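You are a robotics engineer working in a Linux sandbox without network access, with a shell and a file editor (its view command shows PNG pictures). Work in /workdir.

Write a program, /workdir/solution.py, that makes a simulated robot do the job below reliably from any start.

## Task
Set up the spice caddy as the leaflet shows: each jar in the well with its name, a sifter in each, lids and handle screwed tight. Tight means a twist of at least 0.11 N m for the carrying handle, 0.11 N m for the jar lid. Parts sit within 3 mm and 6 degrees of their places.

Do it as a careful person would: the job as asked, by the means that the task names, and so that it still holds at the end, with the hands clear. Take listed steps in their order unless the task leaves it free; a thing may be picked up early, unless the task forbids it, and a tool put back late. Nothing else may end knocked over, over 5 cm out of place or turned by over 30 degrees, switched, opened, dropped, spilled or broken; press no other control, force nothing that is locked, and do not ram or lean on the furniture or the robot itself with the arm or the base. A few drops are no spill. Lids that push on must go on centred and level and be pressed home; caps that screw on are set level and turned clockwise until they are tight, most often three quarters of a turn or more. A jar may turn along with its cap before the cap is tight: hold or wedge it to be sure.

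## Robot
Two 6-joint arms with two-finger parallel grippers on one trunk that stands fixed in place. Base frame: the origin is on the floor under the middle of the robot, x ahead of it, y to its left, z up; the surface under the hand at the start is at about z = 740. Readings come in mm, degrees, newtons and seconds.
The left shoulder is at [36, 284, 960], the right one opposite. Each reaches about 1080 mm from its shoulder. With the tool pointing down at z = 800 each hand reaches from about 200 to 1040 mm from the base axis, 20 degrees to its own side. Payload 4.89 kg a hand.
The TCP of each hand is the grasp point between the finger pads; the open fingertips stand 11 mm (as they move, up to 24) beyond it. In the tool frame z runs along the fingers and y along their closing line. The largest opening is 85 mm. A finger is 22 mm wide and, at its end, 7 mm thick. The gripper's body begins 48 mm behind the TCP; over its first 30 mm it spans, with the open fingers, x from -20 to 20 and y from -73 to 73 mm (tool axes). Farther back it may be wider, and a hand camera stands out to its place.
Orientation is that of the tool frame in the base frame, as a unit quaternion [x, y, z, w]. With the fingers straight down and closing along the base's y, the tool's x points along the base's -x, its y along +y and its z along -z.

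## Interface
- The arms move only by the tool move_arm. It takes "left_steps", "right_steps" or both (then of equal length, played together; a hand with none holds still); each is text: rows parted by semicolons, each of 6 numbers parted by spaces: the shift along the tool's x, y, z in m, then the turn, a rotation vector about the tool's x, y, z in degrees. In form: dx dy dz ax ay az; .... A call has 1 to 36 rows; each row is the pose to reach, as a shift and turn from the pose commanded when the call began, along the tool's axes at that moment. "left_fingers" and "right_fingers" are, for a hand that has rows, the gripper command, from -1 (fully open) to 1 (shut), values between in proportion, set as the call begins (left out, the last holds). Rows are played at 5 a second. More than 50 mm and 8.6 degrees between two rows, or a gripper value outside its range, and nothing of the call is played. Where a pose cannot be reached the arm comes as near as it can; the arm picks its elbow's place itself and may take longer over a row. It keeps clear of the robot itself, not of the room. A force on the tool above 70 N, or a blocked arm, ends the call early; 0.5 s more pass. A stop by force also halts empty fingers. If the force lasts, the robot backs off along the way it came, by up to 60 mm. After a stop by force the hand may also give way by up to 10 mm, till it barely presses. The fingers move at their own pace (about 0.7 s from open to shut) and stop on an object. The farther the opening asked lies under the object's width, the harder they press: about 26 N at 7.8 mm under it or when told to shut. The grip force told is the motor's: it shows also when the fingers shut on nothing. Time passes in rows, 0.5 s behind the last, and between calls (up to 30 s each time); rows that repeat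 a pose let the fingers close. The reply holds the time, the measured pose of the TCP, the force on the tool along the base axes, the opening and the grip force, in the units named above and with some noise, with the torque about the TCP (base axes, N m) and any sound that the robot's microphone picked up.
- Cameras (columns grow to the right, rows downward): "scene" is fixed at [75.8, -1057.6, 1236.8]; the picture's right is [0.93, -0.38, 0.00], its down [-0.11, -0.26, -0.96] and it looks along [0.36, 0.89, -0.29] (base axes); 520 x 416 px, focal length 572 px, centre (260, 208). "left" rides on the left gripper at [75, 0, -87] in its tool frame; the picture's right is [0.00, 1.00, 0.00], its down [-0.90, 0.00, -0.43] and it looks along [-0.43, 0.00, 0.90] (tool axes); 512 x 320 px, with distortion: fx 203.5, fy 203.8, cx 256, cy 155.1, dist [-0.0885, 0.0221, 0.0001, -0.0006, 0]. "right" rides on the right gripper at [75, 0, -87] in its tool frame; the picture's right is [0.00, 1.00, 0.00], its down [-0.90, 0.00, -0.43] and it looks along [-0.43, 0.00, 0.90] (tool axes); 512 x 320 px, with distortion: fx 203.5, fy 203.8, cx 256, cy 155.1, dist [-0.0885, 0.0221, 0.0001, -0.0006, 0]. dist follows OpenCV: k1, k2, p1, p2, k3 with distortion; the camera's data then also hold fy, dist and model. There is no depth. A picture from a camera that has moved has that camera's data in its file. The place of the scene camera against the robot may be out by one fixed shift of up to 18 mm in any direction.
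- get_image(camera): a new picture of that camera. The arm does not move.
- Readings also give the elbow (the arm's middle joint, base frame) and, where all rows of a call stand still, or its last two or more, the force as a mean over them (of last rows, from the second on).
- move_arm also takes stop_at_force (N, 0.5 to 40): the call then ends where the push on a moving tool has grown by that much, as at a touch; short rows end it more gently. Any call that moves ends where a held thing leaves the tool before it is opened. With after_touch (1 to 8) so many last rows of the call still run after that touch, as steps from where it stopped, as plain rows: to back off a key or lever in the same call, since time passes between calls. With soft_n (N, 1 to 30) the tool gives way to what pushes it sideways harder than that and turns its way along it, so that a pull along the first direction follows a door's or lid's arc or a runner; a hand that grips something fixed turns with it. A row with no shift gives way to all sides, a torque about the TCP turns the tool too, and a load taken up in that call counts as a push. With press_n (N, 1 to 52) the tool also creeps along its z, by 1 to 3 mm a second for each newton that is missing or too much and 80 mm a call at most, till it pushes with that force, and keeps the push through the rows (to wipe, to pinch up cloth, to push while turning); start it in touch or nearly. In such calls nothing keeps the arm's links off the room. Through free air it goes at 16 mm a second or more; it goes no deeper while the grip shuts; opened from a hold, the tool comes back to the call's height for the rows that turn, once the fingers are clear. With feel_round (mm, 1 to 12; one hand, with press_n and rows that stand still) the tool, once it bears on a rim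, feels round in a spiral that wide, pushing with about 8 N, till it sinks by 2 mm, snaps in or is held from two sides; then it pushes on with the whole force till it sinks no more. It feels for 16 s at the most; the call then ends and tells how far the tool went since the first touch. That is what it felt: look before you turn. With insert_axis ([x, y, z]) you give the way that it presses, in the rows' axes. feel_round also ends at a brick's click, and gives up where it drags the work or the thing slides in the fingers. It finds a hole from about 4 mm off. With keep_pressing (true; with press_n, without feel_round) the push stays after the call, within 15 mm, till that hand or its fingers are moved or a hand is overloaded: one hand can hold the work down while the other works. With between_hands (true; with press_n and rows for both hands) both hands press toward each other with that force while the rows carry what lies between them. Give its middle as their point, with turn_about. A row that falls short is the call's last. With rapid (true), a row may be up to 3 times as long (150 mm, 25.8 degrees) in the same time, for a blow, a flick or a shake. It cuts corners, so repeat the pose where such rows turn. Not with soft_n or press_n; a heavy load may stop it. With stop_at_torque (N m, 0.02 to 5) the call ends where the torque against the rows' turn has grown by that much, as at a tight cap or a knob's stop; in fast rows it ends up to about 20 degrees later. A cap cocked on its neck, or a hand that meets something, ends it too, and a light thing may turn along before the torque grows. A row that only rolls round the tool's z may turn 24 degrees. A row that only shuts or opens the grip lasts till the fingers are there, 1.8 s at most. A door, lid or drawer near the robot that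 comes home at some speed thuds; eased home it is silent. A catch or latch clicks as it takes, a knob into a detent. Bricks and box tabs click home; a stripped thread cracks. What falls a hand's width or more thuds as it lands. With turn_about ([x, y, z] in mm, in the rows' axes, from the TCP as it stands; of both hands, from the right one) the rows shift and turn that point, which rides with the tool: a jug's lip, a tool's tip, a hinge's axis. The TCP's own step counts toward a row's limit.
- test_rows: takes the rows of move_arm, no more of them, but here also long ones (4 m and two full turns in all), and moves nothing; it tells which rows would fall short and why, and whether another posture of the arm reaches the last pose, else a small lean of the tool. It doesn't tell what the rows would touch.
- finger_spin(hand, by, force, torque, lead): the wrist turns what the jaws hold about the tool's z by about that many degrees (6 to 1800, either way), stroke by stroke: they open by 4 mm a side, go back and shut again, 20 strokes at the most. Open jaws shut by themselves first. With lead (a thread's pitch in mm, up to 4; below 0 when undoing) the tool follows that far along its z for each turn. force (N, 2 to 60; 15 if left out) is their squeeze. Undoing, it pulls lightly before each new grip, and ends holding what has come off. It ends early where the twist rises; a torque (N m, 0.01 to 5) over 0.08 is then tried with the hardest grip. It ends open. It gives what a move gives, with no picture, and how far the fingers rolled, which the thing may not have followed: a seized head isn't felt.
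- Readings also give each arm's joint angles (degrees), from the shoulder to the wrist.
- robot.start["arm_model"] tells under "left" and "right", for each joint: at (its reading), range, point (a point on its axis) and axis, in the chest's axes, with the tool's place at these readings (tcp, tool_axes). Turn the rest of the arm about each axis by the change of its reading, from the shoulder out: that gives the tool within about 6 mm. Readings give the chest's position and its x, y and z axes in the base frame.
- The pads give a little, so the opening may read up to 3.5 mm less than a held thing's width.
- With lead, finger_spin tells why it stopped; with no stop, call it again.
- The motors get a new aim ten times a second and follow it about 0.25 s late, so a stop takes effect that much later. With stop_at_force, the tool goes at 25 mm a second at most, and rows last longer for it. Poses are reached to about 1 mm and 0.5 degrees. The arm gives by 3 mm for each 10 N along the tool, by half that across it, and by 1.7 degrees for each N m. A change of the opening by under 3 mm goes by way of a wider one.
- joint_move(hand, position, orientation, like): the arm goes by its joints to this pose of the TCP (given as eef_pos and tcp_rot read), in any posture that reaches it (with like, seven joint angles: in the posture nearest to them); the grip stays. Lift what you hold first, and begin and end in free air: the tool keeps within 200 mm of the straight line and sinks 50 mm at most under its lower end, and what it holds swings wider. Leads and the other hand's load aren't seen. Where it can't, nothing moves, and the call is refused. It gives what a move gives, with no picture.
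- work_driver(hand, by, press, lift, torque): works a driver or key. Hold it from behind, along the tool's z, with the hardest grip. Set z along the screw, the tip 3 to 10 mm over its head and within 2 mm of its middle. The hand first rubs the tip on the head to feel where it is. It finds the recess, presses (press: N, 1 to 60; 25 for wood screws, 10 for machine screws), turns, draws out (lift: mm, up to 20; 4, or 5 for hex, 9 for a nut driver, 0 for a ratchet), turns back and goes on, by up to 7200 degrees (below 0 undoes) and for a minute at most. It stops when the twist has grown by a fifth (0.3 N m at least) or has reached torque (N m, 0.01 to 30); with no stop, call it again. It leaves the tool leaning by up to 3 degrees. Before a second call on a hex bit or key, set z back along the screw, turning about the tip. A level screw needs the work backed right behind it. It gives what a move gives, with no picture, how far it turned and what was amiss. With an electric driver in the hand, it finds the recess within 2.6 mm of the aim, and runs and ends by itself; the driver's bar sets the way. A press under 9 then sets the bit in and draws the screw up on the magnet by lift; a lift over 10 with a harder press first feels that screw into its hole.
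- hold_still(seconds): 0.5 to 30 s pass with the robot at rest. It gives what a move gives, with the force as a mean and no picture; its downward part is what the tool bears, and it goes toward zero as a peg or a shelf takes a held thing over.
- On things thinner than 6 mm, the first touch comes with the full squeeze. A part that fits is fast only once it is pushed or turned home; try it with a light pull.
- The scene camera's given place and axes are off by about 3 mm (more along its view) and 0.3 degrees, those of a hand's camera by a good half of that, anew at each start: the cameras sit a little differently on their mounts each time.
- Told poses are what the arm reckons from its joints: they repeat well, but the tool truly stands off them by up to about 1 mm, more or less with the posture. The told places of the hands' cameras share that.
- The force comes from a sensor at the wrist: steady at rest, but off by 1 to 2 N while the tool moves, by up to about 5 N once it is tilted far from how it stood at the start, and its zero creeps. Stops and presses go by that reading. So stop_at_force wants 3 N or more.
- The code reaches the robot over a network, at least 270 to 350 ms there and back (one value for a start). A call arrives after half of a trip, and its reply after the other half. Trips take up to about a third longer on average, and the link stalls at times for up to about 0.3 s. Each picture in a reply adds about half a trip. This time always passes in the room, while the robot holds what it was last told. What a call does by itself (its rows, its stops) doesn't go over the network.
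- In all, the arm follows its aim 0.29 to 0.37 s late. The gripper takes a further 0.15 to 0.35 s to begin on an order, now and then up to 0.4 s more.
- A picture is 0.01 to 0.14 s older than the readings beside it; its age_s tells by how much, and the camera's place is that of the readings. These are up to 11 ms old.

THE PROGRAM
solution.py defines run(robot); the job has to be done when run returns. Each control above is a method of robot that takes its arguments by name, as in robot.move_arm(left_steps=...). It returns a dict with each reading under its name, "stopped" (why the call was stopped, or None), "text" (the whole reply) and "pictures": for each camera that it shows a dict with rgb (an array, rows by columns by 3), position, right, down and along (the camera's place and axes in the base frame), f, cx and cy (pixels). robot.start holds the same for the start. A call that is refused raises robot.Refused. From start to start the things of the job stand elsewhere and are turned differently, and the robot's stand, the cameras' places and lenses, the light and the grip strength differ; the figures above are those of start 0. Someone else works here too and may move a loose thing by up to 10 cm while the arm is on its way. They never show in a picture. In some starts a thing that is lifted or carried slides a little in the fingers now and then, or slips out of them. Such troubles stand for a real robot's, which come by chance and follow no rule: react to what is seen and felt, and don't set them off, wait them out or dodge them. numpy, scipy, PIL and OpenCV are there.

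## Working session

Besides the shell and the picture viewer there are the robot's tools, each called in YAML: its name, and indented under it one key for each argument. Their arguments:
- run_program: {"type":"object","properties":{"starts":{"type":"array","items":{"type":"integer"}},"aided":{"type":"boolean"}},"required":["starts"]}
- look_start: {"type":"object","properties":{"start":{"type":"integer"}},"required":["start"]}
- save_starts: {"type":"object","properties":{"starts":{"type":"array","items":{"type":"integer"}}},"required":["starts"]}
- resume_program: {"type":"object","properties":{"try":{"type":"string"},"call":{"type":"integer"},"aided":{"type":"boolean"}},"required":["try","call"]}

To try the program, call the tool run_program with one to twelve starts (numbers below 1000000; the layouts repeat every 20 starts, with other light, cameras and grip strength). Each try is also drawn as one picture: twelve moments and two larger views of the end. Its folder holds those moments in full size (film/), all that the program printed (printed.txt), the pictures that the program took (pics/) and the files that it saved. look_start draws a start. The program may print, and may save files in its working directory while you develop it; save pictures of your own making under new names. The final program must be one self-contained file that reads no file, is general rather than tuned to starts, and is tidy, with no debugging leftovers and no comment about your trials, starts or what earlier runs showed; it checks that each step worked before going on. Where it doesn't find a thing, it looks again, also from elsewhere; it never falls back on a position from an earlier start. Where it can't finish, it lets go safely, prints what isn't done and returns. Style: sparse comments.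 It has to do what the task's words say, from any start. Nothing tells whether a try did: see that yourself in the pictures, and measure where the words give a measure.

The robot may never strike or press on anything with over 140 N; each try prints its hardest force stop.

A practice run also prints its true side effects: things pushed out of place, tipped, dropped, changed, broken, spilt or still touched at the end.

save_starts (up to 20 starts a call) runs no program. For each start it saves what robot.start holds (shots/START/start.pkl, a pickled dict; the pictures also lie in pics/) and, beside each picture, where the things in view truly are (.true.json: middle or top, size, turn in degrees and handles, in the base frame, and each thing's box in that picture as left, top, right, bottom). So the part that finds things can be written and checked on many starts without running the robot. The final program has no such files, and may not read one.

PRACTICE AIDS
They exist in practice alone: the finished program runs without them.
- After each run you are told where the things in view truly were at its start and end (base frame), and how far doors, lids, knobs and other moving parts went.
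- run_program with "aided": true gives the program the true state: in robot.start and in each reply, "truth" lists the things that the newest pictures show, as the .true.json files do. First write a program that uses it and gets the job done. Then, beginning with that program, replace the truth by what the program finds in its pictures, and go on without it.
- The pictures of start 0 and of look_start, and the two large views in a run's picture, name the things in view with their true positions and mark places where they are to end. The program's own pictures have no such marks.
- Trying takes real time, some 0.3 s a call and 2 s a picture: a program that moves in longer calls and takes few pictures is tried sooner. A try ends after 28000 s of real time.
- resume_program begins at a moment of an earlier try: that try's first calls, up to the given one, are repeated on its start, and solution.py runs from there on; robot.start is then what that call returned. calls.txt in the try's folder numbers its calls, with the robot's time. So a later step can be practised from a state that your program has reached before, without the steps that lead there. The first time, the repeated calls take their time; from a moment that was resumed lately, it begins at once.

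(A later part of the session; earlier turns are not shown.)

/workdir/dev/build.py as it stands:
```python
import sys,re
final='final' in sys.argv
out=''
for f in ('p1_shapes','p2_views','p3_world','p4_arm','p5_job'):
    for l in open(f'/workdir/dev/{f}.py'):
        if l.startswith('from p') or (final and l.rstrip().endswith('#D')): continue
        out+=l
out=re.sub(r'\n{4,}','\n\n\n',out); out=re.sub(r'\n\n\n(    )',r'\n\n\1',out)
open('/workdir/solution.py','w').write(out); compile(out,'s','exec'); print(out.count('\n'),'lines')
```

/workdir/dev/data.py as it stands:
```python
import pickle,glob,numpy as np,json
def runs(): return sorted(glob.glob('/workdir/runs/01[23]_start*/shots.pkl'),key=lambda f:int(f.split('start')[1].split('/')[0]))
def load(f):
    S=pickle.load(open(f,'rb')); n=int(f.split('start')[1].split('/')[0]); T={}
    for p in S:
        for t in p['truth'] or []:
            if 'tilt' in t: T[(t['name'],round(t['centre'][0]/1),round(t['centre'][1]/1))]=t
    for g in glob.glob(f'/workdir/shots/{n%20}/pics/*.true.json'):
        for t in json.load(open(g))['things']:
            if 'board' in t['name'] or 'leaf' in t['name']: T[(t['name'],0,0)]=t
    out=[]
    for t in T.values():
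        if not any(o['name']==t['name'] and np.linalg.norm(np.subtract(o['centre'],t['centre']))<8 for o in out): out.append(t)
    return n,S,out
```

```bash
cd /workdir/dev; python3 build.py; cat /tmp/t.py; cat dbg.py | head -60; ls /tmp/w*.pkl
```

```text
1565 lines
import sys; sys.path.insert(0,'/workdir/dev')
from dbg import *
from p5_job import *
import time
class R: start=pickle.load(open('/workdir/shots/0/start.pkl','rb'))
j=Job(R)
for h in j.hands: print(h.roll_of(h.pose),h.links(h.pose)[0][-4:],mismatch(h.posed(h.pose[:3,3],h.pose[:3,2],h.roll_of(h.pose)),h.pose),h.roll_of(pose_of(h.pose[:3,3],turn(UP*60)@DOWN)),h.reaches(j.rest_pose(h)))
for n in (21,22,23,24,25,26,27,28,29,30,31,32,33,36,39):
    w=j.world=pickle.load(open(f'/tmp/w{n}.pkl','rb'));t0=time.time();o=[]
    for p in [w.handle]+w.jars+w.sifters+w.lids:
        if p.pose is None: continue
        try: h,g,op=j.plan_pick(p);o.append(h.name[0]+'%d'%(op-2*p.radius))
        except Problem as e: print(n,e,p.centre,p.axis)
        p.pose=None
    t1=time.time()
    w.handle.seat=j.seat_for(w.handle,None);w.set_caddy(w.caddy.pose)
    r=[j.plan_hold([w.handle])]
    for a,b,c in zip(w.jars,w.sifters,w.lids):
        for x in (a,b,c): x.seat=j.seat_for(x,a)
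    w.set_caddy(w.caddy.pose)
    for L in (w.lids[:2],w.lids[2:]):
        t,P=j.plan_hold(L);o+=[t.name]+[5*len(j.free_rolls(t,l,j.surroundings(t,j.stack_of(l),P)))-5 for l in L]
    print(n,*o,'%.1f %.1f'%(t1-t0,time.time()-t1))
import sys; sys.path.insert(0,'/workdir/dev')
from p3_world import *
import p3_world
from data import *
np.set_printoptions(suppress=True,precision=2,linewidth=200)
def mkviews(S):
    M={h:calibrate([p for p in S if p['hand']==h and p['width']>84][:4]) for h in HANDS}
    V=[]
    for p in S:
        v=View(p,p['width'],*M[p['hand']]);v.hand=p['hand'];v.tag=p['tag'];v.p=p;V.append(v)
    return V,M
def crop(view,items,centre,size=50,z=5,gam=.7,txt=''):
    c=view.project(np.asarray(centre,float)).round()
    A=np.array([[z,0,-(c[0]-size)*z],[0,z,-(c[1]-size)*z]],float)
    im=cv2.warpAffine(view.image[...,::-1].copy(),A,(int(2*size*z),int(2*size*z)),flags=cv2.INTER_CUBIC)
    im=(255*(np.clip(im,0,255)/255)**gam).astype(np.uint8)
    for k,(shape,pose) in enumerate(items):
        e=visible_edges(shape,pose,view,[])
        for q in view.project(apply(pose,e[:,:3])):
            q=A@np.r_[q,1]
            cv2.circle(im,(int(q[0]*16),int(q[1]*16)),14,[(255,255,0),(255,0,255),(0,255,0)][k%3],-1,cv2.LINE_AA,4)
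    cv2.putText(im,txt,(2,12),0,.42,(0,255,255),1)
    return im
def sheet(ims,n,f='/tmp/a.png'):
    ims=list(ims)
    while len(ims)%n: ims.append(ims[0]*0)
    cv2.imwrite(f,np.vstack([np.hstack(ims[i:i+n]) for i in range(0,len(ims),n)]))
SH={'spice caddy':caddy_shape(),'carrying handle':HandleShape(),'jar lid':lid_shape(),'sifter insert':sifter_shape(),**{k+' jar':jar_shape(k) for k in WELLS}}
def board_of(n,T):
    b=[t for t in T if 'board' in t['name']]
    return np.array(b[0]['centre'][:2])
def tpose(t,B):
    c=np.array(t['centre'],float);R=turn(UP*t['yaw'])
    if t['name']=='spice caddy': return pose_of(c+[0,0,12],turn([0,-t['tilt'],0])@R)
    if 2<t['tilt']<60:
        d=c[:2]-B;o=np.abs(d)-(140,360);k=o.argmax();out=np.zeros(3);out[k]=np.sign(d[k])
        R=turn(np.cross(UP,out)*t['tilt'])@R
    return pose_of(c,R)

PAL={'wood':(60,70,90),'bamboo':(0,140,255),'pale':(160,230,255),'dark':(120,0,120),'white':(255,255,255),'red':(0,0,255),'green':(0,220,0),'blue':(255,60,0),'yellow':(0,255,255)}
def cmap(v): return sum(v.colours[k][...,None]/255*np.array(c) for k,c in PAL.items()).astype(np.uint8)
/tmp/w21.pkl
/tmp/w22.pkl
/tmp/w23.pkl
/tmp/w24.pkl
/tmp/w25.pkl
/tmp/w26.pkl
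/tmp/w27.pkl
/tmp/w28.pkl
/tmp/w29.pkl
/tmp/w30.pkl
/tmp/w31.pkl
/tmp/w32.pkl
/tmp/w33.pkl
/tmp/w36.pkl
/tmp/w39.pkl
```

run_program:
  starts: [0,3,13]
  aided: true

```text
start 0: the program ran to its end; ended at 812 s after 400 calls; force stops 0; side effects: caddy sifter3 is still touched; picture: runs/015_start0/film.png
truly, at the start (base frame, mm): spice caddy middle [575.0, 75.0, 775.0], turned -90.0 degrees; paprika jar middle [703.0, -18.0, 802.0], turned -177.0 degrees; sifter insert middle [534.0, 460.0, 747.0], turned -118.0 degrees; chives jar middle [630.0, -195.0, 802.0], turned 62.0 degrees; sifter insert middle [625.0, 463.0, 747.0], turned 75.0 degrees; garlic jar middle [740.0, 50.0, 802.0], turned 24.0 degrees; sifter insert middle [468.0, 325.0, 747.0], turned 82.0 degrees; pepper jar middle [661.0, 265.0, 802.0], turned 59.0 degrees; sifter insert middle [714.0, 398.0, 759.0], turned -11.0 degrees; carrying handle middle [717.0, -117.0, 827.0], turned -3.0 degrees; jar lid middle [477.0, 3.0, 758.0], turned -168.0 degrees; jar lid middle [723.0, -210.0, 764.0], turned -110.0 degrees; jar lid middle [653.0, -300.0, 759.0], turned 31.0 degrees; jar lid middle [486.0, -67.0, 761.0], turned -16.0 degrees; short walnut board middle [635.0, 75.0, 752.0], turned -90.0 degrees; spice caddy leaflet middle [907.0, 126.0, 873.0], turned -88.0 degrees
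truly, at the end (base frame, mm): spice caddy middle [576.0, 75.0, 775.0], turned -90.0 degrees; paprika jar middle [575.0, 202.0, 812.0], turned -180.0 degrees; sifter insert middle [576.0, 127.0, 863.0], turned -57.0 degrees; chives jar middle [576.0, 127.0, 812.0], turned 0.0 degrees; sifter insert middle [625.0, 463.0, 747.0], turned 75.0 degrees; garlic jar middle [576.0, 24.0, 812.0], turned 90.0 degrees; sifter insert middle [575.0, 24.0, 863.0], turned -151.0 degrees; pepper jar middle [575.0, -50.0, 812.0], turned 90.0 degrees; sifter insert middle [574.0, -50.0, 934.0], turned -30.0 degrees; carrying handle middle [576.0, 75.0, 863.0], turned -4.0 degrees; jar lid middle [477.0, 3.0, 758.0], turned -167.0 degrees; jar lid middle [723.0, -210.0, 764.0], turned -110.0 degrees; jar lid middle [653.0, -300.0, 759.0], turned 30.0 degrees; jar lid middle [486.0, -67.0, 761.0], turned -16.0 degrees; short walnut board middle [635.0, 75.0, 752.0], turned -90.0 degrees; spice caddy leaflet middle [907.0, 126.0, 873.0], turned -88.0 degrees
Setback: the chives jar slipped out of the fingers.
Setback: the pepper jar does not go in.
Setback: the pepper jar slipped out of the fingers.
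Setback: the sifter does not sit well in the fingers.
Setback: the sifter does not sit well in the fingers.
Setback: the sifter does not sit well in the fingers.
Setback: the sifter does not sit well in the fingers.
Setback: the sifter does not sit well in the fingers.
Setback: the sifter does not sit well in the fingers.
Setback: the sifter does not sit well in the fingers.
Setback: the sifter does not sit well in the fingers.
Setback: the sifter does not sit well in the fingers.
Stopped: too many setbacks.

start 3: the program ran to its end; ended at 959 s after 452 calls; force stops 0; side effects: none; picture: runs/015_start3/film.png
truly, at the start (base frame, mm): spice caddy middle [544.0, -36.0, 772.0], turned 175.0 degrees; paprika jar middle [771.0, 183.0, 802.0], turned -9.0 degrees; sifter insert middle [750.0, 285.0, 759.0], turned 26.0 degrees; chives jar middle [806.0, -146.0, 802.0], turned -105.0 degrees; sifter insert middle [581.0, 297.0, 759.0], turned -179.0 degrees; garlic jar middle [579.0, 117.0, 802.0], turned 75.0 degrees; sifter insert middle [511.0, 122.0, 747.0], turned 160.0 degrees; pepper jar middle [625.0, -144.0, 802.0], turned -127.0 degrees; sifter insert middle [616.0, 357.0, 747.0], turned -114.0 degrees; carrying handle middle [515.0, -164.0, 815.0], turned -64.0 degrees; jar lid middle [668.0, -410.0, 752.0], turned 27.0 degrees; jar lid middle [705.0, -177.0, 764.0], turned -166.0 degrees; jar lid middle [513.0, -255.0, 752.0], turned -35.0 degrees; jar lid middle [525.0, -335.0, 758.0], turned -105.0 degrees; short walnut board middle [685.0, -25.0, 752.0], turned -90.0 degrees
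truly, at the end (base frame, mm): spice caddy middle [543.0, -35.0, 772.0], turned 175.0 degrees; paprika jar middle [666.0, -46.0, 816.0], turned -97.0 degrees; chives jar middle [593.0, -39.0, 812.0], turned -97.0 degrees; garlic jar middle [489.0, -30.0, 806.0], turned 83.0 degrees; pepper jar middle [416.0, -24.0, 802.0], turned -96.0 degrees; carrying handle middle [538.0, -35.0, 860.0], turned 9.0 degrees; jar lid middle [414.0, -24.0, 850.0], turned 57.0 degrees; jar lid middle [590.0, -39.0, 861.0], turned -139.0 degrees; jar lid middle [487.0, -30.0, 855.0], turned -121.0 degrees; jar lid middle [664.0, -46.0, 865.0], turned 159.0 degrees
Setback: the chives jar does not go in.
Setback: the sifter was not gripped squarely.
Setback: the lid does not go in.
The spice caddy is set up.

start 13: the program ran to its end; ended at 412 s after 216 calls; force stops 0; side effects: none; picture: runs/015_start13/film.png
truly, at the start (base frame, mm): spice caddy middle [486.0, 94.0, 772.0], turned 48.0 degrees; paprika jar middle [812.0, -172.0, 790.0], turned -46.0 degrees; sifter insert middle [694.0, 79.0, 759.0], turned 168.0 degrees; chives jar middle [684.0, 154.0, 802.0], turned -137.0 degrees; sifter insert middle [648.0, 347.0, 759.0], turned 132.0 degrees; garlic jar middle [670.0, 229.0, 802.0], turned -147.0 degrees; sifter insert middle [483.0, 394.0, 754.0], turned 52.0 degrees; pepper jar middle [748.0, 353.0, 802.0], turned -21.0 degrees; sifter insert middle [566.0, 426.0, 759.0], turned -156.0 degrees; carrying handle middle [599.0, -113.0, 827.0], turned -91.0 degrees; jar lid middle [487.0, -235.0, 759.0], turned 65.0 degrees; jar lid middle [687.0, -272.0, 758.0], turned 154.0 degrees; jar lid middle [746.0, -17.0, 764.0], turned 44.0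 degrees; jar lid middle [538.0, -160.0, 764.0], turned -73.0 degrees; short walnut board middle [635.0, 107.0, 752.0], turned -89.0 degrees
truly, at the end (base frame, mm): spice caddy middle [486.0, 94.0, 772.0], turned 48.0 degrees; paprika jar middle [812.0, -172.0, 790.0], turned -46.0 degrees; sifter insert middle [694.0, 79.0, 759.0], turned 168.0 degrees; chives jar middle [684.0, 154.0, 802.0], turned -137.0 degrees; sifter insert middle [648.0, 347.0, 759.0], turned 132.0 degrees; garlic jar middle [671.0, 229.0, 802.0], turned -147.0 degrees; sifter insert middle [482.0, 394.0, 754.0], turned 51.0 degrees; pepper jar middle [748.0, 353.0, 802.0], turned -21.0 degrees; sifter insert middle [566.0, 426.0, 759.0], turned -156.0 degrees; carrying handle middle [480.0, 94.0, 859.0], turned -143.0 degrees; jar lid middle [487.0, -235.0, 759.0], turned 65.0 degrees; jar lid middle [687.0, -272.0, 758.0], turned 154.0 degrees; jar lid middle [746.0, -17.0, 764.0], turned 44.0 degrees; jar lid middle [538.0, -160.0, 764.0], turned -73.0 degrees; spice caddy leaflet middle [903.0, 169.0, 873.0], turned -87.0 degrees; short walnut board middle [635.0, 108.0, 752.0], turned -89.0 degrees
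Setback: the garlic jar is not where it was.
Setback: the garlic jar is not where it was.
Setback: the garlic jar is not where it was.
Setback: the garlic jar is not where it was.
Setback: the garlic jar is not where it was.
Setback: the garlic jar is not where it was.
Stopped: too many setbacks.
```

```bash
cd /workdir; cut -c1-230 runs/015_start3/log.txt | head -190
```

```text
    4 pic 0 left
    4 pic 1 right
    7 pic 2 left
    7 pic 3 right
   10 pic 4 left
   10 pic 5 right
   13 pic 6 left
   13 pic 7 right
   16 pic 8 left
   16 pic 9 right
   19 pic 10 left
   19 pic 11 right
   19 find_caddy [544.0 -35.4 786.3] 0.74 3922
   19 found [('caddy', [544, -35, 786], 3), ('pepper jar', [627, -144, 802], 0), ('garlic jar', [580, 118, 802], 0), ('chives jar', [808, -146, 802], 0), ('paprika jar', [772, 184, 802], 0), ('handle', [516, -163, 815], 0), ('sift
   19 plan_pick handle right (np.float64(58.0), 50.0) tilt 0
   41     right ['right_fingers'] [ 515.1 -162.6  964.2] F [ 0.0 -0.1  0.8] Tz 0.000 w 58.4 0.0 []
   41 pic 12 right
   41 track handle [ 0.1 -0.3 -0.0] 0.26
   41   TRUE pick handle [515.0, -164.0, 815.0] err [1.2 0.5 0.0] tilt 0.0/0 yaw -6.9/-64
   46     right ['stop_at_force'] [ 516.5 -164.2  886.1] F [0.3 0.6 0.7] Tz 0.010 w 58.4 0.0 []
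   48     right ['right_fingers'] [ 516.4 -164.3  886.3] F [0.3 0.5 0.9] Tz 0.020 w 32.0 38.6 []
   49 plan_place handle clear 50.0
   54 pic 13 right
   54 track_caddy [-0.8  0.5 -1.4] [-0.0 -0.1 -0.0] 0.68 479
   54   TRUE hover caddy [544.0, -36.0, 772.0] err [-0.2  1.0  1.4] tilt 3.3/3 yaw 174.9/175
   54 grip handle [-1.9  0.0  4.4] [-0.0  1.3 -0.0] ['0.47', '0.60'] 124
   54   TRUE held handle [537.0, -37.0, 897.0] err [ 1.1  3.5 -3.3] tilt 3.3/3 yaw 64.9/8
   54 plan_place handle clear 50.0
   59     right ['stop_at_force'] [534.7 -38.7 937.0] F [ 0.0  0.5 -0.9] Tz 0.020 w 32.0 38.7 []
   59 insert handle short -1.5
   60     right ['right_fingers'] [534.6 -38.7 937.1] F [0.0 0.8 0.1] Tz 0.000 w 44.0 0.1 []
   62 pic 14 right
   62 track_caddy [ 0.2  0.1 -0.1] [ 0.5 -0.0  0.1] 0.66 613
   62 seated handle [-0.1 -0.2 -0.6] [ 0.1 -0.0  0.0] 0.57 140
   62   TRUE seated handle [538.0, -36.0, 863.0] err [0.9 1.0 0.1] tilt 3.3/3 yaw 65.0/8
   62 plan_hold clear 48.6 right turns
   72     left ['left_fingers'] [703.7 -39.8 869.4] F [-0.4 -0.7 -1.5] Tz 0.020 w 0.0 31.3 []
   72 pic 15 left
   72 track_caddy [-0.8 -0.0  1.1] [-0.2  0.3  0.2] 0.73 477
   72   TRUE hover caddy [544.0, -36.0, 772.0] err [-0.8  1.1  2.4] tilt 3.1/3 yaw 175.1/175
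   76     left ['stop_at_force'] [702.6 -40.9 815.0] F [-0.4 -0.3 -0.1] Tz 0.020 w 0.0 31.4 ["stopped in row 6 (left hand): the force on the tool changed by as much as was asked; the commanded pose now lies on the row's line, as f
   78     left ['press_n', 'keep_pressing', 'insert_axis'] [702.6 -40.8 814.8] F [-3.9  2.1 14.6] Tz 0.000 w 0.0 28.5 []
   82     right ['right_fingers'] [ 529.2  -35.5 1008.5] F [-0.2 -0.3  0.3] Tz 0.010 w 42.0 0.1 []
   82 pic 16 right
   82 track_caddy [ 1.9  0.0 -1.0] [ 0.1  1.8 -0.2] 0.63 603
   82   TRUE hover caddy [545.0, -36.0, 772.0] err [-0.3  1.2  1.4] tilt 1.3/1 yaw 174.9/175
   82 screw handle right -165 165
   86     right ['stop_at_force'] [540.8 -35.5 934.1] F [0.2 0.2 0.2] Tz 0.010 w 42.0 0.0 []
   90     right ['right_fingers'] [541.3 -36.0 934.1] F [ 1.3  0.5 -0.2] Tz 0.000 w 31.6 38.9 []
   96     right ['stop_at_torque'] [541.3 -36.1 933.3] F [ 0.9 -0.2 -0.3] Tz 0.020 w 31.6 39.1 []
   96   turned 330 False False
   97     right ['right_fingers'] [540.9 -36.1 933.5] F [ 0.0  0.6 -0.3] Tz 0.010 w 42.0 0.0 []
  103     right ['right_fingers'] [541.0 -36.0 933.6] F [-1.5 -0.6  0.0] Tz 0.000 w 31.6 39.4 []
  108     right ['stop_at_torque'] [541.1 -36.1 932.6] F [ 0.2 -2.2  2.4] Tz 0.020 w 31.6 38.9 []
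  108   turned 660 False False
  110     right ['right_fingers'] [541.3 -35.5 932.0] F [-0.2  0.3  0.4] Tz 0.010 w 42.0 0.1 []
  116     right ['right_fingers'] [541.7 -35.8 932.8] F [ 1.5 -1.0 -0.5] Tz 0.010 w 31.6 39.3 []
  121     right ['stop_at_torque'] [541.6 -35.8 931.7] F [ 1.4 -0.6  2.7] Tz 0.010 w 31.6 38.4 []
  121   turned 990 False False
  123     right ['right_fingers'] [541.3 -35.5 931.1] F [-0.2 -0.1 -0.2] Tz 0.020 w 42.0 0.1 []
  128     right ['right_fingers'] [540.9 -36.0 932.0] F [-1.1  0.2  2.7] Tz 0.000 w 31.6 38.7 []
  131     right ['stop_at_torque'] [541.4 -35.2 931.7] F [1.5 0.2 0.5] Tz -0.080 w 31.6 38.8 ['stopped in row 7 (right hand): the torque grew by the amount asked; the commanded pose is now the measured one']
  131   turned 1072 True False
  132     right ['right_fingers'] [541.1 -35.0 932.0] F [ 0.1 -0.3  0.3] Tz 0.000 w 42.0 0.0 []
  135     right ['right_fingers'] [541.3 -35.2 931.9] F [-2.3  0.9  0.2] Tz 0.000 w 32.0 39.0 []
  141     right ['stop_at_torque'] [541.2 -35.3 931.7] F [ 0.4  0.8 -0.3] Tz -0.200 w 31.6 38.8 ['stopped in row 14 (right hand): the torque grew by the amount asked; the commanded pose is now the measured one']
  141   turned 1089 False True
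  143     right ['right_fingers'] [540.8 -35.3 932.0] F [-0.3  0.0  0.0] Tz -0.010 w 42.0 0.1 []
  146 pic 17 right
  146 track_caddy [0.5 0.5 0.2] [-0.0  0.0 -0.3] 0.63 593
  146   TRUE screwed caddy [545.0, -36.0, 772.0] err [0.2 1.6 1.6] tilt 1.2/1 yaw 174.7/175
  146 seated handle [-0.0 -0.0  0.1] [ 0.0 -0.0  0.0] 0.56 138
  146   TRUE seated handle [543.0, -35.0, 860.0] err [0.3 0.5 0.7] tilt 1.2/1 yaw 64.7/9
  150 plan_pick garlic jar left (np.float64(70.0), 50.0) tilt 0
  158     left ['left_fingers'] [580.9 115.7 916.9] F [-0.4 -0.3  0.5] Tz 0.000 w 70.8 0.0 []
  158 pic 18 left
  158 track garlic jar [ 0.1 -0.4  0.0] 0.11
  158   search garlic jar [ 0.1 -0.4  0.0] 0.11
  158   TRUE pick garlic jar [579.0, 117.0, 802.0] err [0.8 0.4 0.1] tilt 0.0/0 yaw -16.0/75
  163     left ['stop_at_force'] [580.1 116.8 843.2] F [-0.4  0.1  0.8] Tz 0.000 w 70.4 0.0 []
  166     left ['left_fingers'] [580.2 116.8 843.4] F [-0.2 -0.2  0.6] Tz 0.000 w 44.4 38.4 []
  168 plan_place garlic jar clear 7.8
  171 pic 19 left
  171 track_caddy [-0.8  0.3  2.6] [-0.1 -1.5  0.3] 0.76 274
  171   TRUE hover caddy [544.0, -36.0, 772.0] err [0.6 1.9 4.2] tilt 2.7/3 yaw 174.9/175
  171 grip garlic jar [-0.6 -0.0  0.3] [ 0.0 -0.4 -0.0] ['0.51', '0.52'] 223
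  171   TRUE held garlic jar [490.0, -29.0, 858.0] err [0.5 0.8 0.8] tilt 1.4/1 yaw -5.6/85
  171 plan_place garlic jar clear 7.8
  178     left ['stop_at_force'] [490.2 -31.0 850.6] F [-0.5  0.1  1.0] Tz 0.000 w 44.4 38.6 ["stopped in row 11 (left hand): the force on the tool changed by as much as was asked; the commanded pose now lies on the row's line, as
  178 insert garlic jar short -0.6
  179     left ['left_fingers'] [490.1 -31.0 850.6] F [-0.3  0.0  0.8] Tz 0.000 w 56.4 0.1 []
  181 pic 20 left
  181 track_caddy [-1.2 -0.1 -1.2] [-0.1 -1.0 -0.1] 0.70 701
  181 seated garlic jar [ 0.4 -0.3  1.0] [-0.0  0.2 -0.2] 0.69 236
  181   TRUE seated garlic jar [490.0, -30.0, 806.0] err [-0.8  0.8  2.9] tilt 3.9/3 yaw -5.3/85
  181 plan_pick chives jar right (np.float64(70.0), 50.0) tilt 0
  189     right ['right_fingers'] [ 806.3 -146.5  923.1] F [ 0.3 -0.2  0.1] Tz 0.000 w 70.0 0.1 []
  189 pic 21 right
  189 track chives jar [ 0.1 -0.7 -0.0] 0.20
  189   search chives jar [ 0.1 -0.7 -0.0] 0.20
  189   TRUE pick chives jar [806.0, -146.0, 802.0] err [ 1.6 -0.2  0.1] tilt 0.0/0 yaw 75.3/-105
  195     right ['stop_at_force'] [ 807.8 -147.1  843.1] F [0.0 0.5 0.8] Tz 0.000 w 70.0 0.0 []
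  197     right ['right_fingers'] [ 807.9 -147.1  843.3] F [-0.2  0.5  0.4] Tz 0.000 w 44.0 37.8 []
  199 plan_place chives jar clear 7.8
  207 pic 22 right
  207 track_caddy [ 0.6 -1.2 -1.9] [-0.1  0.3 -0.2] 0.63 305
  207   TRUE hover caddy [544.0, -36.0, 772.0] err [0.1 0.5 1.1] tilt 3.4/3 yaw 174.7/175
  207 grip chives jar [ 0.3  0.0 -0.4] [ 0.0 -0.9 -0.0] ['0.47', '0.49'] 226
  207   TRUE held chives jar [592.0, -39.0, 864.0] err [-0.9  0.1  0.4] tilt 3.0/4 yaw -95.0/85
  207 plan_place chives jar clear 6.8
  212     right ['stop_at_force'] [589.2 -39.9 855.4] F [-0.3  0.1  1.5] Tz 0.010 w 44.0 39.1 ["stopped in row 11 (right hand): the force on the tool changed by as much as was asked; the commanded pose now lies on the row's line, 
  212 insert chives jar short 2.6
  214 plan_place chives jar clear 6.8
  216 pic 23 right
  216 track_caddy [-0.3 -0.0 -0.2] [ 0.1 -0.1 -0.0] 0.63 311
  216   TRUE hover caddy [544.0, -36.0, 772.0] err [-0.1  0.5  0.9] tilt 3.5/3 yaw 174.7/175
  216 grip chives jar [ 0.2 -0.0 -0.3] [ 0.0 -0.0 -0.0] ['0.47', '0.47'] 226
  216   TRUE held chives jar [591.0, -40.0, 861.0] err [-0.4  0.2  1.4] tilt 3.2/4 yaw -95.5/85
  216 plan_place chives jar clear 6.5
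  221     right ['stop_at_force'] [589.0 -40.0 855.9] F [-0.3  0.1  1.2] Tz 0.000 w 44.0 38.4 ["stopped in row 11 (right hand): the force on the tool changed by as much as was asked; the commanded pose now lies on the row's line, 
  221 insert chives jar short 3.3
  223 plan_place chives jar clear 6.5
  224 pic 24 right
  224 track_caddy [ 0.2 -0.1  0.0] [-0.0 -0.0 -0.0] 0.64 309
  224   TRUE hover caddy [544.0, -36.0, 772.0] err [0.1 0.4 0.9] tilt 3.5/3 yaw 174.6/175
  224 grip chives jar [ 0.2 -0.0 -0.2] [ 0.0 -0.0 -0.0] ['0.47', '0.47'] 227
  224   TRUE held chives jar [591.0, -40.0, 861.0] err [-0.3 -0.1  1.5] tilt 3.6/5 yaw -95.5/84
  224 plan_place chives jar clear 6.3
  230     right ['stop_at_force'] [588.3 -40.8 855.6] F [-0.7  0.7  1.3] Tz 0.010 w 44.0 38.4 ["stopped in row 11 (right hand): the force on the tool changed by as much as was asked; the commanded pose now lies on the row's line, 
  230 insert chives jar short 3.4
  232 plan_place chives jar clear 6.3
  233 pic 25 right
  233 track_caddy [0.0 0.2 0.1] [ 0.0 -0.0 -0.0] 0.62 308
  233   TRUE hover caddy [544.0, -36.0, 772.0] err [0.1 0.6 1.0] tilt 3.5/3 yaw 174.6/175
  233 grip chives jar [-0.0 -0.0 -0.1] [-0.0 -0.1 -0.0] ['0.47', '0.47'] 227
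  233   TRUE held chives jar [590.0, -41.0, 861.0] err [0.1 0.6 1.6] tilt 3.5/5 yaw -95.0/85
  233 plan_place chives jar clear 6.1
  239     right ['stop_at_force'] [588.4 -40.4 855.8] F [-0.2  0.7  0.6] Tz 0.000 w 44.0 39.1 ["stopped in row 11 (right hand): the force on the tool changed by as much as was asked; the commanded pose now lies on the row's line, 
  239 insert chives jar short 3.5
  240 SETBACK the chives jar does not go in
  243 pic 26 right
  243 grip chives jar [ 0.1 -0.0 -0.1] [0.0 0.1 0.0] ['0.50', '0.50'] 227
  243   TRUE held chives jar [587.0, -40.0, 911.0] err [-0.6 -0.1  1.1] tilt 3.6/5 yaw -95.5/84
  247 pic 27 right
  247 grip chives jar [ 0.1 -0.0 -0.0] [-0.0  0.1 -0.0] ['0.46', '0.46'] 227
  247   TRUE held chives jar [620.0, 92.0, 831.0] err [0.1 0.0 1.1] tilt 0.2/1 yaw -99.9/80
  251     right ['stop_at_force'] [618.7  92.0 843.5] F [0.2 0.2 0.1] Tz 0.010 w 44.0 38.2 ["stopped in row 6 (right hand): the force on the tool changed by as much as was asked; the commanded pose now lies on the row's line, as f
  251 put_aside chives jar [620.0  92.0 802.0] left 6.8
  252     right ['right_fingers'] [618.6  92.0 843.5] F [ 0.2 -0.1  0.2] Tz 0.010 w 68.0 0.0 []
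  254 plan_pick chives jar left (np.float64(70.0), 50.0) tilt 0
  266     left ['left_fingers'] [621.0  91.3 923.3] F [-0.4  0.2  0.5] Tz 0.010 w 70.4 0.0 []
  266 pic 28 left
  266 track chives jar [1.3 0.8 0.0] 0.22
  266   TRUE pick chives jar [621.0, 92.0, 802.0] err [0.3 0.8 0.0] tilt 0.0/0 yaw -100.5/80
  270     left ['stop_at_force'] [622.1  91.5 842.5] F [ 0.0 -0.1  1.0] Tz 0.010 w 70.4 0.1 []
  273     left ['left_fingers'] [622.0  91.6 842.8] F [-0.2  0.1  1.0] Tz 0.010 w 44.0 38.5 []
  274 plan_place chives jar clear 7.9
  282 pic 29 left
  282 track_caddy [-1.0  0.7  1.4] [0.0 0.3 0.2] 0.71 305
  282   TRUE hover caddy [544.0, -36.0, 772.0] err [-1.0  1.3  2.4] tilt 3.2/3 yaw 174.8/175
  282 grip chives jar [-0.3  0.0  0.0] [-0.0 -0.4 -0.0] ['0.54', '0.50'] 223
  282   TRUE held chives jar [592.0, -42.0, 863.0] err [-1.7  1.1 -0.0] tilt 2.7/3 yaw 84.8/-95
  282 plan_place chives jar clear 7.7
  288     left ['stop_at_force'] [590.5 -39.6 855.8] F [ 0.0 -0.1  2.1] Tz 0.010 w 44.0 38.6 ["stopped in row 11 (left hand): the force on the tool changed by as much as was asked; the commanded pose now lies on the row's line, as
  288 insert chives jar short 1.6
  289     left ['left_fingers'] [590.5 -39.6 855.8] F [ 0.0 -0.1  1.1] Tz -0.010 w 56.0 0.0 []
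  291 pic 30 left
  291 track_caddy [-0.3 -0.1  0.8] [0.1 0.3 0.0] 0.67 757
  291 seated chives jar [-0.1  0.3  0.5] [-0.0 -0.1 -0.2] 0.62 236
  291   TRUE seated chives jar [594.0, -41.0, 812.0] err [-1.4  1.2  2.7] tilt 2.9/3 yaw 84.6/-96
  291 plan_pick pepper jar right (np.float64(70.0), np.float64(36.930801432721225)) tilt 0
  304     right ['right_fingers'] [ 626.2 -143.9  924.4] F [0.0 0.1 0.3] Tz -0.010 w 70.4 0.1 []
  304 pic 31 right
  304 track pepper jar [-0.5  0.3  0.0] 0.26
  304   TRUE pick pepper jar [625.0, -144.0, 802.0] err [1.1 0.6 0.1] tilt 0.0/0 yaw 53.4/-127
  309     right ['stop_at_force'] [ 625.9 -143.4  842.3] F [-0.5  0.6  0.5] Tz 0.010 w 70.4 0.1 []
  311     right ['right_fingers'] [ 625.8 -143.4  842.3] F [0.3 0.7 0.5] Tz 0.010 w 44.0 38.2 []
  313 plan_place pepper jar clear 13.0
  318 pic 32 right
  318 track_caddy [ 1.2  0.3 -2.1] [ 0.4 -0.8 -0.4] 0.55 694
  318   TRUE hover caddy [544.0, -36.0, 772.0] err [0.0 1.6 1.1] tilt 3.8/3 yaw 174.4/175
  318 grip pepper jar [-0.4 -0.0  0.3] [-0.0 -0.5  0.0] ['0.45', '0.46'] 223
  318   TRUE held pepper jar [413.0, -24.0, 855.0] err [ 0.6  1.8 -0.4] tilt 3.0/3 yaw 84.5/-96
  318 plan_place pepper jar clear 13.2
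  323     right ['stop_at_force'] [413.7 -22.9 842.1] F [ 0.7 -0.5  0.8] Tz 0.010 w 44.0 38.9 ["stopped in row 11 (right hand): the force on the tool changed by as much as was asked; the commanded pose now lies on the row's line, 
  323 insert pepper jar short -0.1
  325     right ['right_fingers'] [413.7 -22.9 842.1] F [-0.1  0.1  0.9] Tz -0.010 w 56.0 0.0 []
  327 pic 33 right
  327 track_caddy [-0.1 -0.1 -0.0] [-0.2  0.1  0.0] 0.54 954
  327 seated pepper jar [-0.3  0.1  0.8] [-0.0 -0.1 -0.4] 0.50 236
```

View /workdir/runs/015_start3/film.png

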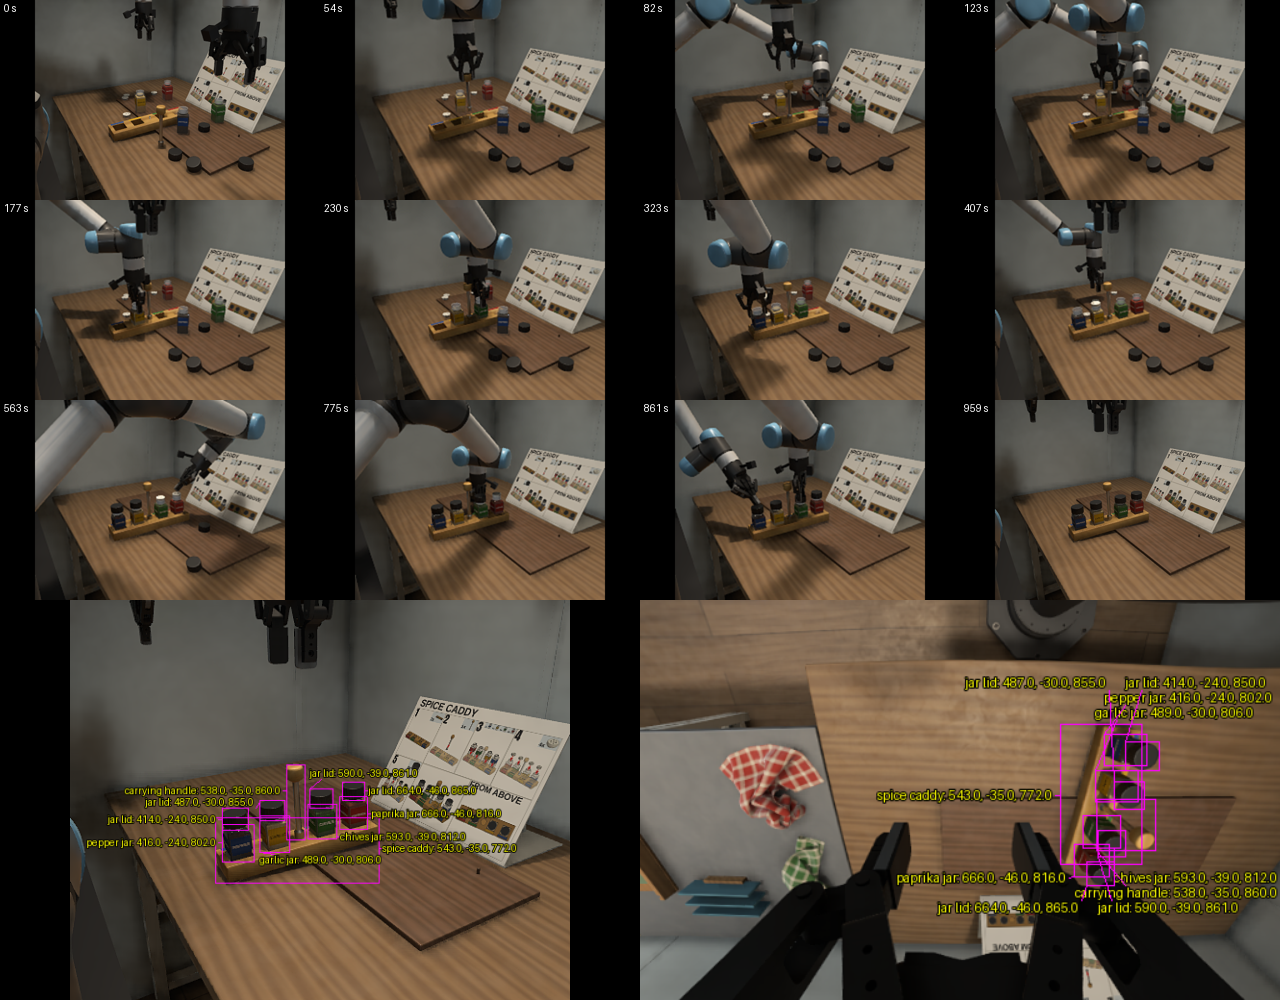

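```bash
cd /workdir; cat > dev/lg.sh <<'E'
#!/bin/bash
# lg.sh run from to [grep -v pattern]
awk -v a=$2 -v b=$3 '$1>=a && $1<=b' /workdir/runs/$1/log.txt | sed -E "s/the force on the tool changed by as much as was asked.*/FORCE/; s/the torque grew by.*/TORQUE/; s/np.float64//g; s/\['(left|right)_fingers'\]/fing/; s/ +/ /g; s/\[ /[/g; s/stopped in row //; s/\((left|right) hand\)//; s/\['stop_at_(force|torque)'\]/\1/; s/\[\]$//" | grep -Ev "${4:-zzzz}" | cut -c1-${5:-200}
E
chmod +x dev/lg.sh; dev/lg.sh 015_start3 360 960 " fing | pic |plan_|track_caddy|turned|torque \[.*[0-9] $|TRUE hover|TRUE seated"
```

```text
 367 track sifter [-0.8 0.4 -0.0] 0.47
 367 TRUE pick sifter [616.0, 357.0, 747.0] err [-0.8 1.5 0.0] tilt 0.0/0 yaw 0.0/-114
 371 left force [616.7 358.2 771.6] F [-0.3 -0.3 1.5] Tz 0.010 w 61.2 0.1 
 380 grip sifter [-0.1 -0.0 0.0] [0.0 0.0 0.0] ['0.38', '0.34'] 40
 380 TRUE held sifter [483.0, -31.0, 930.0] err [-0.0 0.9 1.5] tilt 3.1/3 yaw -114.7/132
 385 left force [485.3 -30.3 882.2] F [-0.2 -0.1 1.4] Tz 0.010 w 35.2 39.0 
 385 insert sifter short -1.5
 388 seated sifter [0.1 0.4 -0.9] [-0.0 -0.0 0.0] 0.40 61
 393 track sifter [0.1 0.0 0.0] 0.40
 393 TRUE pick sifter [581.0, 297.0, 759.0] err [0.4 0.8 0.0] tilt 0.0/0 yaw 0.0/-179
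 397 left force [582.6 297.4 782.7] F [-0.1 0.4 1.2] Tz 0.000 w 61.6 0.0 
 401 SETBACK the sifter was not gripped squarely
 404 track sifter [-0.7 0.2 0.0] -0.02
 404 search sifter [27.1 -70.2 -0.0] 0.38
 404 TRUE pick sifter [608.0, 227.0, 759.0] err [0.5 0.6 -0.0] tilt 0.0/0 yaw 0.0/-179
 407 track sifter [-0.5 0.5 0.0] 0.44
 407 TRUE pick sifter [608.0, 227.0, 759.0] err [0.0 1.1 0.0] tilt 0.0/0 yaw 0.0/-179
 411 left force [608.7 227.3 782.6] F [-0.3 0.0 1.1] Tz 0.000 w 60.8 0.0 
 422 grip sifter [-0.3 0.0 0.0] [-0.0 0.0 0.0] ['0.39', '0.39'] 40
 422 TRUE held sifter [585.0, -40.0, 936.0] err [-1.6 1.0 0.3] tilt 3.5/3 yaw -165.4/16
 428 left force [588.5 -39.3 887.3] F [-0.2 0.0 1.1] Tz 0.020 w 35.2 39.2 
 428 insert sifter short -1.5
 431 seated sifter [-0.6 0.5 -1.4] [-0.0 -0.0 0.0] 0.47 61
 439 track sifter [-0.2 0.3 0.0] 0.43
 439 TRUE pick sifter [511.0, 122.0, 747.0] err [0.3 0.7 0.0] tilt 0.0/0 yaw -0.0/160
 443 left force [512.5 122.1 770.5] F [-0.2 0.0 1.3] Tz 0.000 w 61.6 0.1 
 451 grip sifter [-1.4 -0.0 0.0] [0.0 0.0 -0.0] ['0.36', '0.23'] 44
 451 TRUE held sifter [409.0, -24.0, 925.0] err [-0.2 -1.1 -0.2] tilt 3.1/3 yaw -74.5/85
 456 left force [411.6 -22.9 876.2] F [0.0 -0.4 2.0] Tz 0.010 w 34.8 38.7 ["5 : FORCE
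 456 insert sifter short -0.2
 459 seated sifter [-0.6 -0.1 -0.3] [-0.0 -0.0 -0.0] 0.32 60
 465 track sifter [0.3 -0.0 0.0] 0.46
 465 TRUE pick sifter [750.0, 285.0, 759.0] err [0.8 1.1 0.0] tilt 0.0/0 yaw 0.0/26
 469 left force [751.5 285.2 782.8] F [-0.6 0.0 0.9] Tz -0.010 w 61.2 0.1 
 476 grip sifter [-1.0 -0.0 0.0] [0.0 0.0 -0.0] ['0.30', '0.31'] 40
 476 TRUE held sifter [659.0, -45.0, 940.0] err [-0.5 -0.8 0.1] tilt 3.6/4 yaw -94.6/-68
 481 left force [663.7 -46.1 891.2] F [-0.4 -0.1 1.2] Tz 0.010 w 35.2 39.3 
 481 insert sifter short -1.5
 485 seated sifter [0.1 -0.1 -1.0] [-0.0 -0.0 -0.0] 0.37 61
 494 track lid [0.4 -0.6 -0.0] 0.31
 494 TRUE pick lid [513.0, -255.0, 752.0] err [1.4 0.2 0.0] tilt 0.0/0 yaw -0.4/-35
 499 right force [514.5 -255.9 768.6] F [0.5 0.3 0.5] Tz 0.020 w 70.0 0.0 
 506 grip lid [1.0 0.0 0.4] [-0.0 0.0 0.0] ['0.78', '0.81'] 44
 506 TRUE held lid [481.0, -30.0, 942.0] err [1.4 0.1 -0.1] tilt 3.2/3 yaw 35.0/0
 512 right force [487.2 -31.5 884.5] F [0.5 0.1 1.6] Tz 0.000 w 44.0 38.4 ["8 : FORCE
 512 insert lid short 6.6
 515 grip lid [-0.2 -0.0 0.2] [-0.0 -0.0 0.0] ['0.84', '0.85'] 44
 515 TRUE held lid [481.0, -32.0, 943.0] err [1.6 0.6 -0.9] tilt 3.7/4 yaw 24.9/-10
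 521 right force [486.4 -30.4 877.1] F [0.8 -0.4 0.0] Tz 0.020 w 44.0 38.8 
 521 insert lid short -1.5
 524 seated lid [0.1 -0.3 -2.1] [0.0 0.0 -0.0] 0.77 72
 530 track lid [-0.5 -1.1 0.0] 0.39
 530 TRUE pick lid [668.0, -410.0, 752.0] err [0.7 -0.4 -0.0] tilt 0.0/0 yaw -1.2/27
 535 right force [668.4 -411.2 769.0] F [0.5 -0.2 0.6] Tz 0.010 w 70.0 0.0 
 544 grip lid [0.2 -0.0 0.3] [-0.0 0.0 -0.0] ['0.79', '0.81'] 44
 544 TRUE held lid [409.0, -25.0, 939.0] err [1.1 1.5 -0.2] tilt 3.0/3 yaw 134.8/163
 551 right force [412.6 -23.0 871.1] F [0.9 0.3 0.3] Tz 0.000 w 44.0 39.1 ["9 : FORCE
 551 insert lid short -0.8
 554 seated lid [0.1 -0.2 -0.4] [0.0 0.0 -0.0] 0.80 71
 565 right force [673.1 -53.4 895.3] F [0.2 0.9 1.9] Tz 0.140 w 0.0 31.3 ["6 : FORCE
 568 right ['press_n', 'keep_pressing', 'insert_axis'] [673.2 -53.0 894.9] F [-1.8 0.6 15.0] Tz 0.140 w 0.0 28.8 
 572 screw lid left -10 70
 576 left force [489.7 -29.2 879.5] F [-0.3 0.3 1.3] Tz 0.000 w 54.4 0.0 
 621 left torque [490.1 -30.2 875.5] F [0.6 0.1 0.6] Tz -0.620 w 44.4 38.8 ['6 : TORQUE
 629 left torque [489.4 -29.9 876.3] F [-0.1 0.4 0.7] Tz -0.030 w 44.0 38.7 ['5 : TORQUE
 633 TRUE screwed caddy [545.0, -35.0, 772.0] err [-0.5 0.9 3.3] tilt 1.7/1 yaw 174.8/175
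 633 seated lid [-0.0 0.0 -0.3] [-0.0 -0.0 0.0] 0.80 72
 638 screw lid left -165 165
 642 left force [416.8 -23.0 877.1] F [-0.4 0.2 1.4] Tz -0.010 w 53.6 0.1 
 662 left torque [416.2 -23.4 873.2] F [0.5 -0.9 0.3] Tz -0.500 w 44.0 38.3 ['11 : TORQUE
 670 left torque [416.4 -22.7 873.8] F [0.0 0.5 1.0] Tz -0.030 w 43.6 38.3 ['6 : TORQUE
 675 TRUE screwed caddy [544.0, -35.0, 772.0] err [0.3 0.4 1.7] tilt 1.2/1 yaw 175.0/175
 675 seated lid [-0.0 -0.0 -0.2] [0.0 0.0 0.0] 0.79 72
 687 track lid [0.5 -0.2 -0.0] 0.37
 687 TRUE pick lid [706.0, -177.0, 764.0] err [0.5 0.1 0.0] tilt 0.0/0 yaw 0.0/-166
 691 right force [706.2 -177.3 779.9] F [0.2 0.4 0.3] Tz 0.000 w 70.8 0.1 
 701 grip lid [-0.4 0.0 0.1] [-0.0 0.0 0.0] ['0.77', '0.79'] 44
 701 TRUE held lid [593.0, -40.0, 946.0] err [-0.7 0.8 -0.4] tilt 1.3/1 yaw 135.2/-31
 707 right force [589.5 -40.4 881.1] F [0.0 0.0 0.4] Tz 0.000 w 44.0 39.0 
 707 insert lid short -1.5
 710 seated lid [0.8 0.0 -1.5] [0.0 0.0 0.0] 0.73 72
 718 track lid [-0.1 -0.6 -0.2] 0.35
 718 TRUE pick lid [525.0, -335.0, 758.0] err [1.3 -0.0 0.4] tilt 16.6/18 yaw 0.6/-105
 722 right force [520.9 -336.3 774.8] F [1.0 0.6 0.6] Tz -0.030 w 70.8 0.0 
 731 grip lid [-0.7 -0.0 1.2] [0.0 -0.8 0.0] ['0.79', '0.84'] 44
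 731 TRUE held lid [661.0, -47.0, 950.0] err [-0.2 1.0 -0.5] tilt 2.7/3 yaw 105.0/-1
 736 right force [662.2 -48.4 899.0] F [0.1 -0.5 1.7] Tz 0.000 w 44.0 38.8 ["8 : FORCE
 736 insert lid short 10.4
 740 grip lid [0.1 -0.0 -0.0] [0.0 -0.0 0.0] ['0.78', '0.78'] 44
 740 TRUE held lid [659.0, -48.0, 953.0] err [-0.3 1.0 -0.6] tilt 3.8/4 yaw 104.1/-2
 745 right force [661.7 -48.0 899.2] F [0.9 -0.2 1.8] Tz -0.010 w 44.0 38.4 ["7 : FORCE
 745 insert lid short 10.8
 749 grip lid [-0.0 0.0 -0.0] [0.0 -0.0 0.0] ['0.81', '0.81'] 44
 749 TRUE held lid [658.0, -47.0, 953.0] err [0.3 0.9 -0.6] tilt 3.7/4 yaw 104.1/-2
 754 right force [662.1 -47.5 898.7] F [0.2 0.6 1.2] Tz -0.010 w 44.0 38.9 ["7 : FORCE
 754 insert lid short 10.2
 757 grip lid [-0.0 -0.0 0.0] [0.0 0.0 0.0] ['0.80', '0.80'] 44
 757 TRUE held lid [659.0, -48.0, 953.0] err [-0.1 1.5 -1.2] tilt 3.3/4 yaw 104.6/-2
 763 right force [661.9 -47.7 898.7] F [0.6 -0.4 1.5] Tz -0.010 w 44.0 38.6 ["7 : FORCE
 763 insert lid short 10.0
 764 SETBACK the lid does not go in
 767 grip lid [0.0 -0.0 0.0] [-0.0 -0.0 -0.0] ['0.82', '0.82'] 44
 767 TRUE held lid [658.0, -46.0, 963.0] err [-0.4 1.5 -0.6] tilt 3.8/4 yaw 104.1/-2
 770 grip lid [0.2 0.0 -0.1] [0.0 -0.0 0.0] ['0.62', '0.64'] 44
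 770 TRUE held lid [661.0, 91.0, 795.0] err [-0.2 0.9 -0.8] tilt 0.2/1 yaw 119.9/13
 775 right force [660.2 91.9 781.1] F [0.1 0.0 0.6] Tz 0.000 w 44.0 37.9 ["7 : FORCE
 775 put_aside lid [660.0 92.0 764.0] left 4.3
 789 track lid [1.2 0.2 -0.0] 0.36
 789 TRUE pick lid [660.0, 91.0, 764.0] err [1.2 1.2 -0.0] tilt 0.0/0 yaw 120.0/13
 793 left force [662.4 91.5 780.4] F [-0.2 0.1 1.3] Tz -0.040 w 70.8 0.0 
 802 grip lid [0.4 -0.0 -0.5] [-0.0 -0.0 -0.0] ['0.82', '0.86'] 45
 802 TRUE held lid [659.0, -45.0, 953.0] err [-0.9 0.0 -0.2] tilt 4.0/4 yaw 14.1/-93
 808 left force [661.7 -46.7 890.4] F [0.1 -0.1 2.0] Tz -0.030 w 43.6 38.6 ["9 : FORCE
 808 insert lid short 3.5
 812 grip lid [0.2 -0.0 -0.3] [-0.0 -0.0 -0.0] ['0.84', '0.85'] 45
 812 TRUE held lid [658.0, -46.0, 952.0] err [-1.4 0.2 0.7] tilt 3.3/4 yaw 15.2/-91
 818 left force [662.1 -47.6 885.2] F [-1.3 -0.6 1.2] Tz -0.060 w 43.6 38.2 
 818 insert lid short -1.5
 821 seated lid [-0.2 -0.3 -0.0] [0.0 -0.0 -0.0] 0.79 71
 837 left force [408.5 -15.6 888.2] F [0.0 0.6 2.7] Tz -0.040 w 0.0 31.6 ["5 : FORCE
 839 left ['press_n', 'keep_pressing', 'insert_axis'] [408.5 -15.5 887.7] F [-0.9 0.8 13.7] Tz -0.050 w 0.0 28.5 
 843 screw lid right -70 10
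 847 right force [590.5 -40.2 882.4] F [0.6 0.4 0.0] Tz 0.000 w 54.0 0.1 
 892 right torque [590.0 -40.3 878.1] F [0.6 0.4 0.0] Tz -0.550 w 44.0 37.9 ['5 : TORQUE
 899 right torque [589.7 -40.3 878.1] F [1.3 0.4 0.5] Tz -0.030 w 44.4 38.5 ['5 : TORQUE
 904 TRUE screwed caddy [543.0, -35.0, 772.0] err [1.5 0.5 0.6] tilt 3.1/3 yaw 174.9/175
 904 seated lid [0.0 0.0 -1.0] [-0.0 0.0 -0.0] 0.89 30
 908 screw lid right -165 165
 912 right force [662.9 -46.2 885.2] F [0.8 0.9 0.3] Tz 0.000 w 54.0 0.0 
 933 right torque [663.0 -46.3 881.5] F [1.2 0.9 0.1] Tz -0.590 w 44.4 38.5 ['11 : TORQUE
 941 right torque [662.6 -46.5 881.3] F [0.9 0.7 0.0] Tz -0.020 w 44.0 38.8 ['6 : TORQUE
 946 TRUE screwed caddy [543.0, -35.0, 772.0] err [0.0 1.6 0.5] tilt 2.9/3 yaw 175.1/175
 946 seated lid [-0.0 0.0 -0.2] [-0.0 -0.0 0.0] 0.75 72
```

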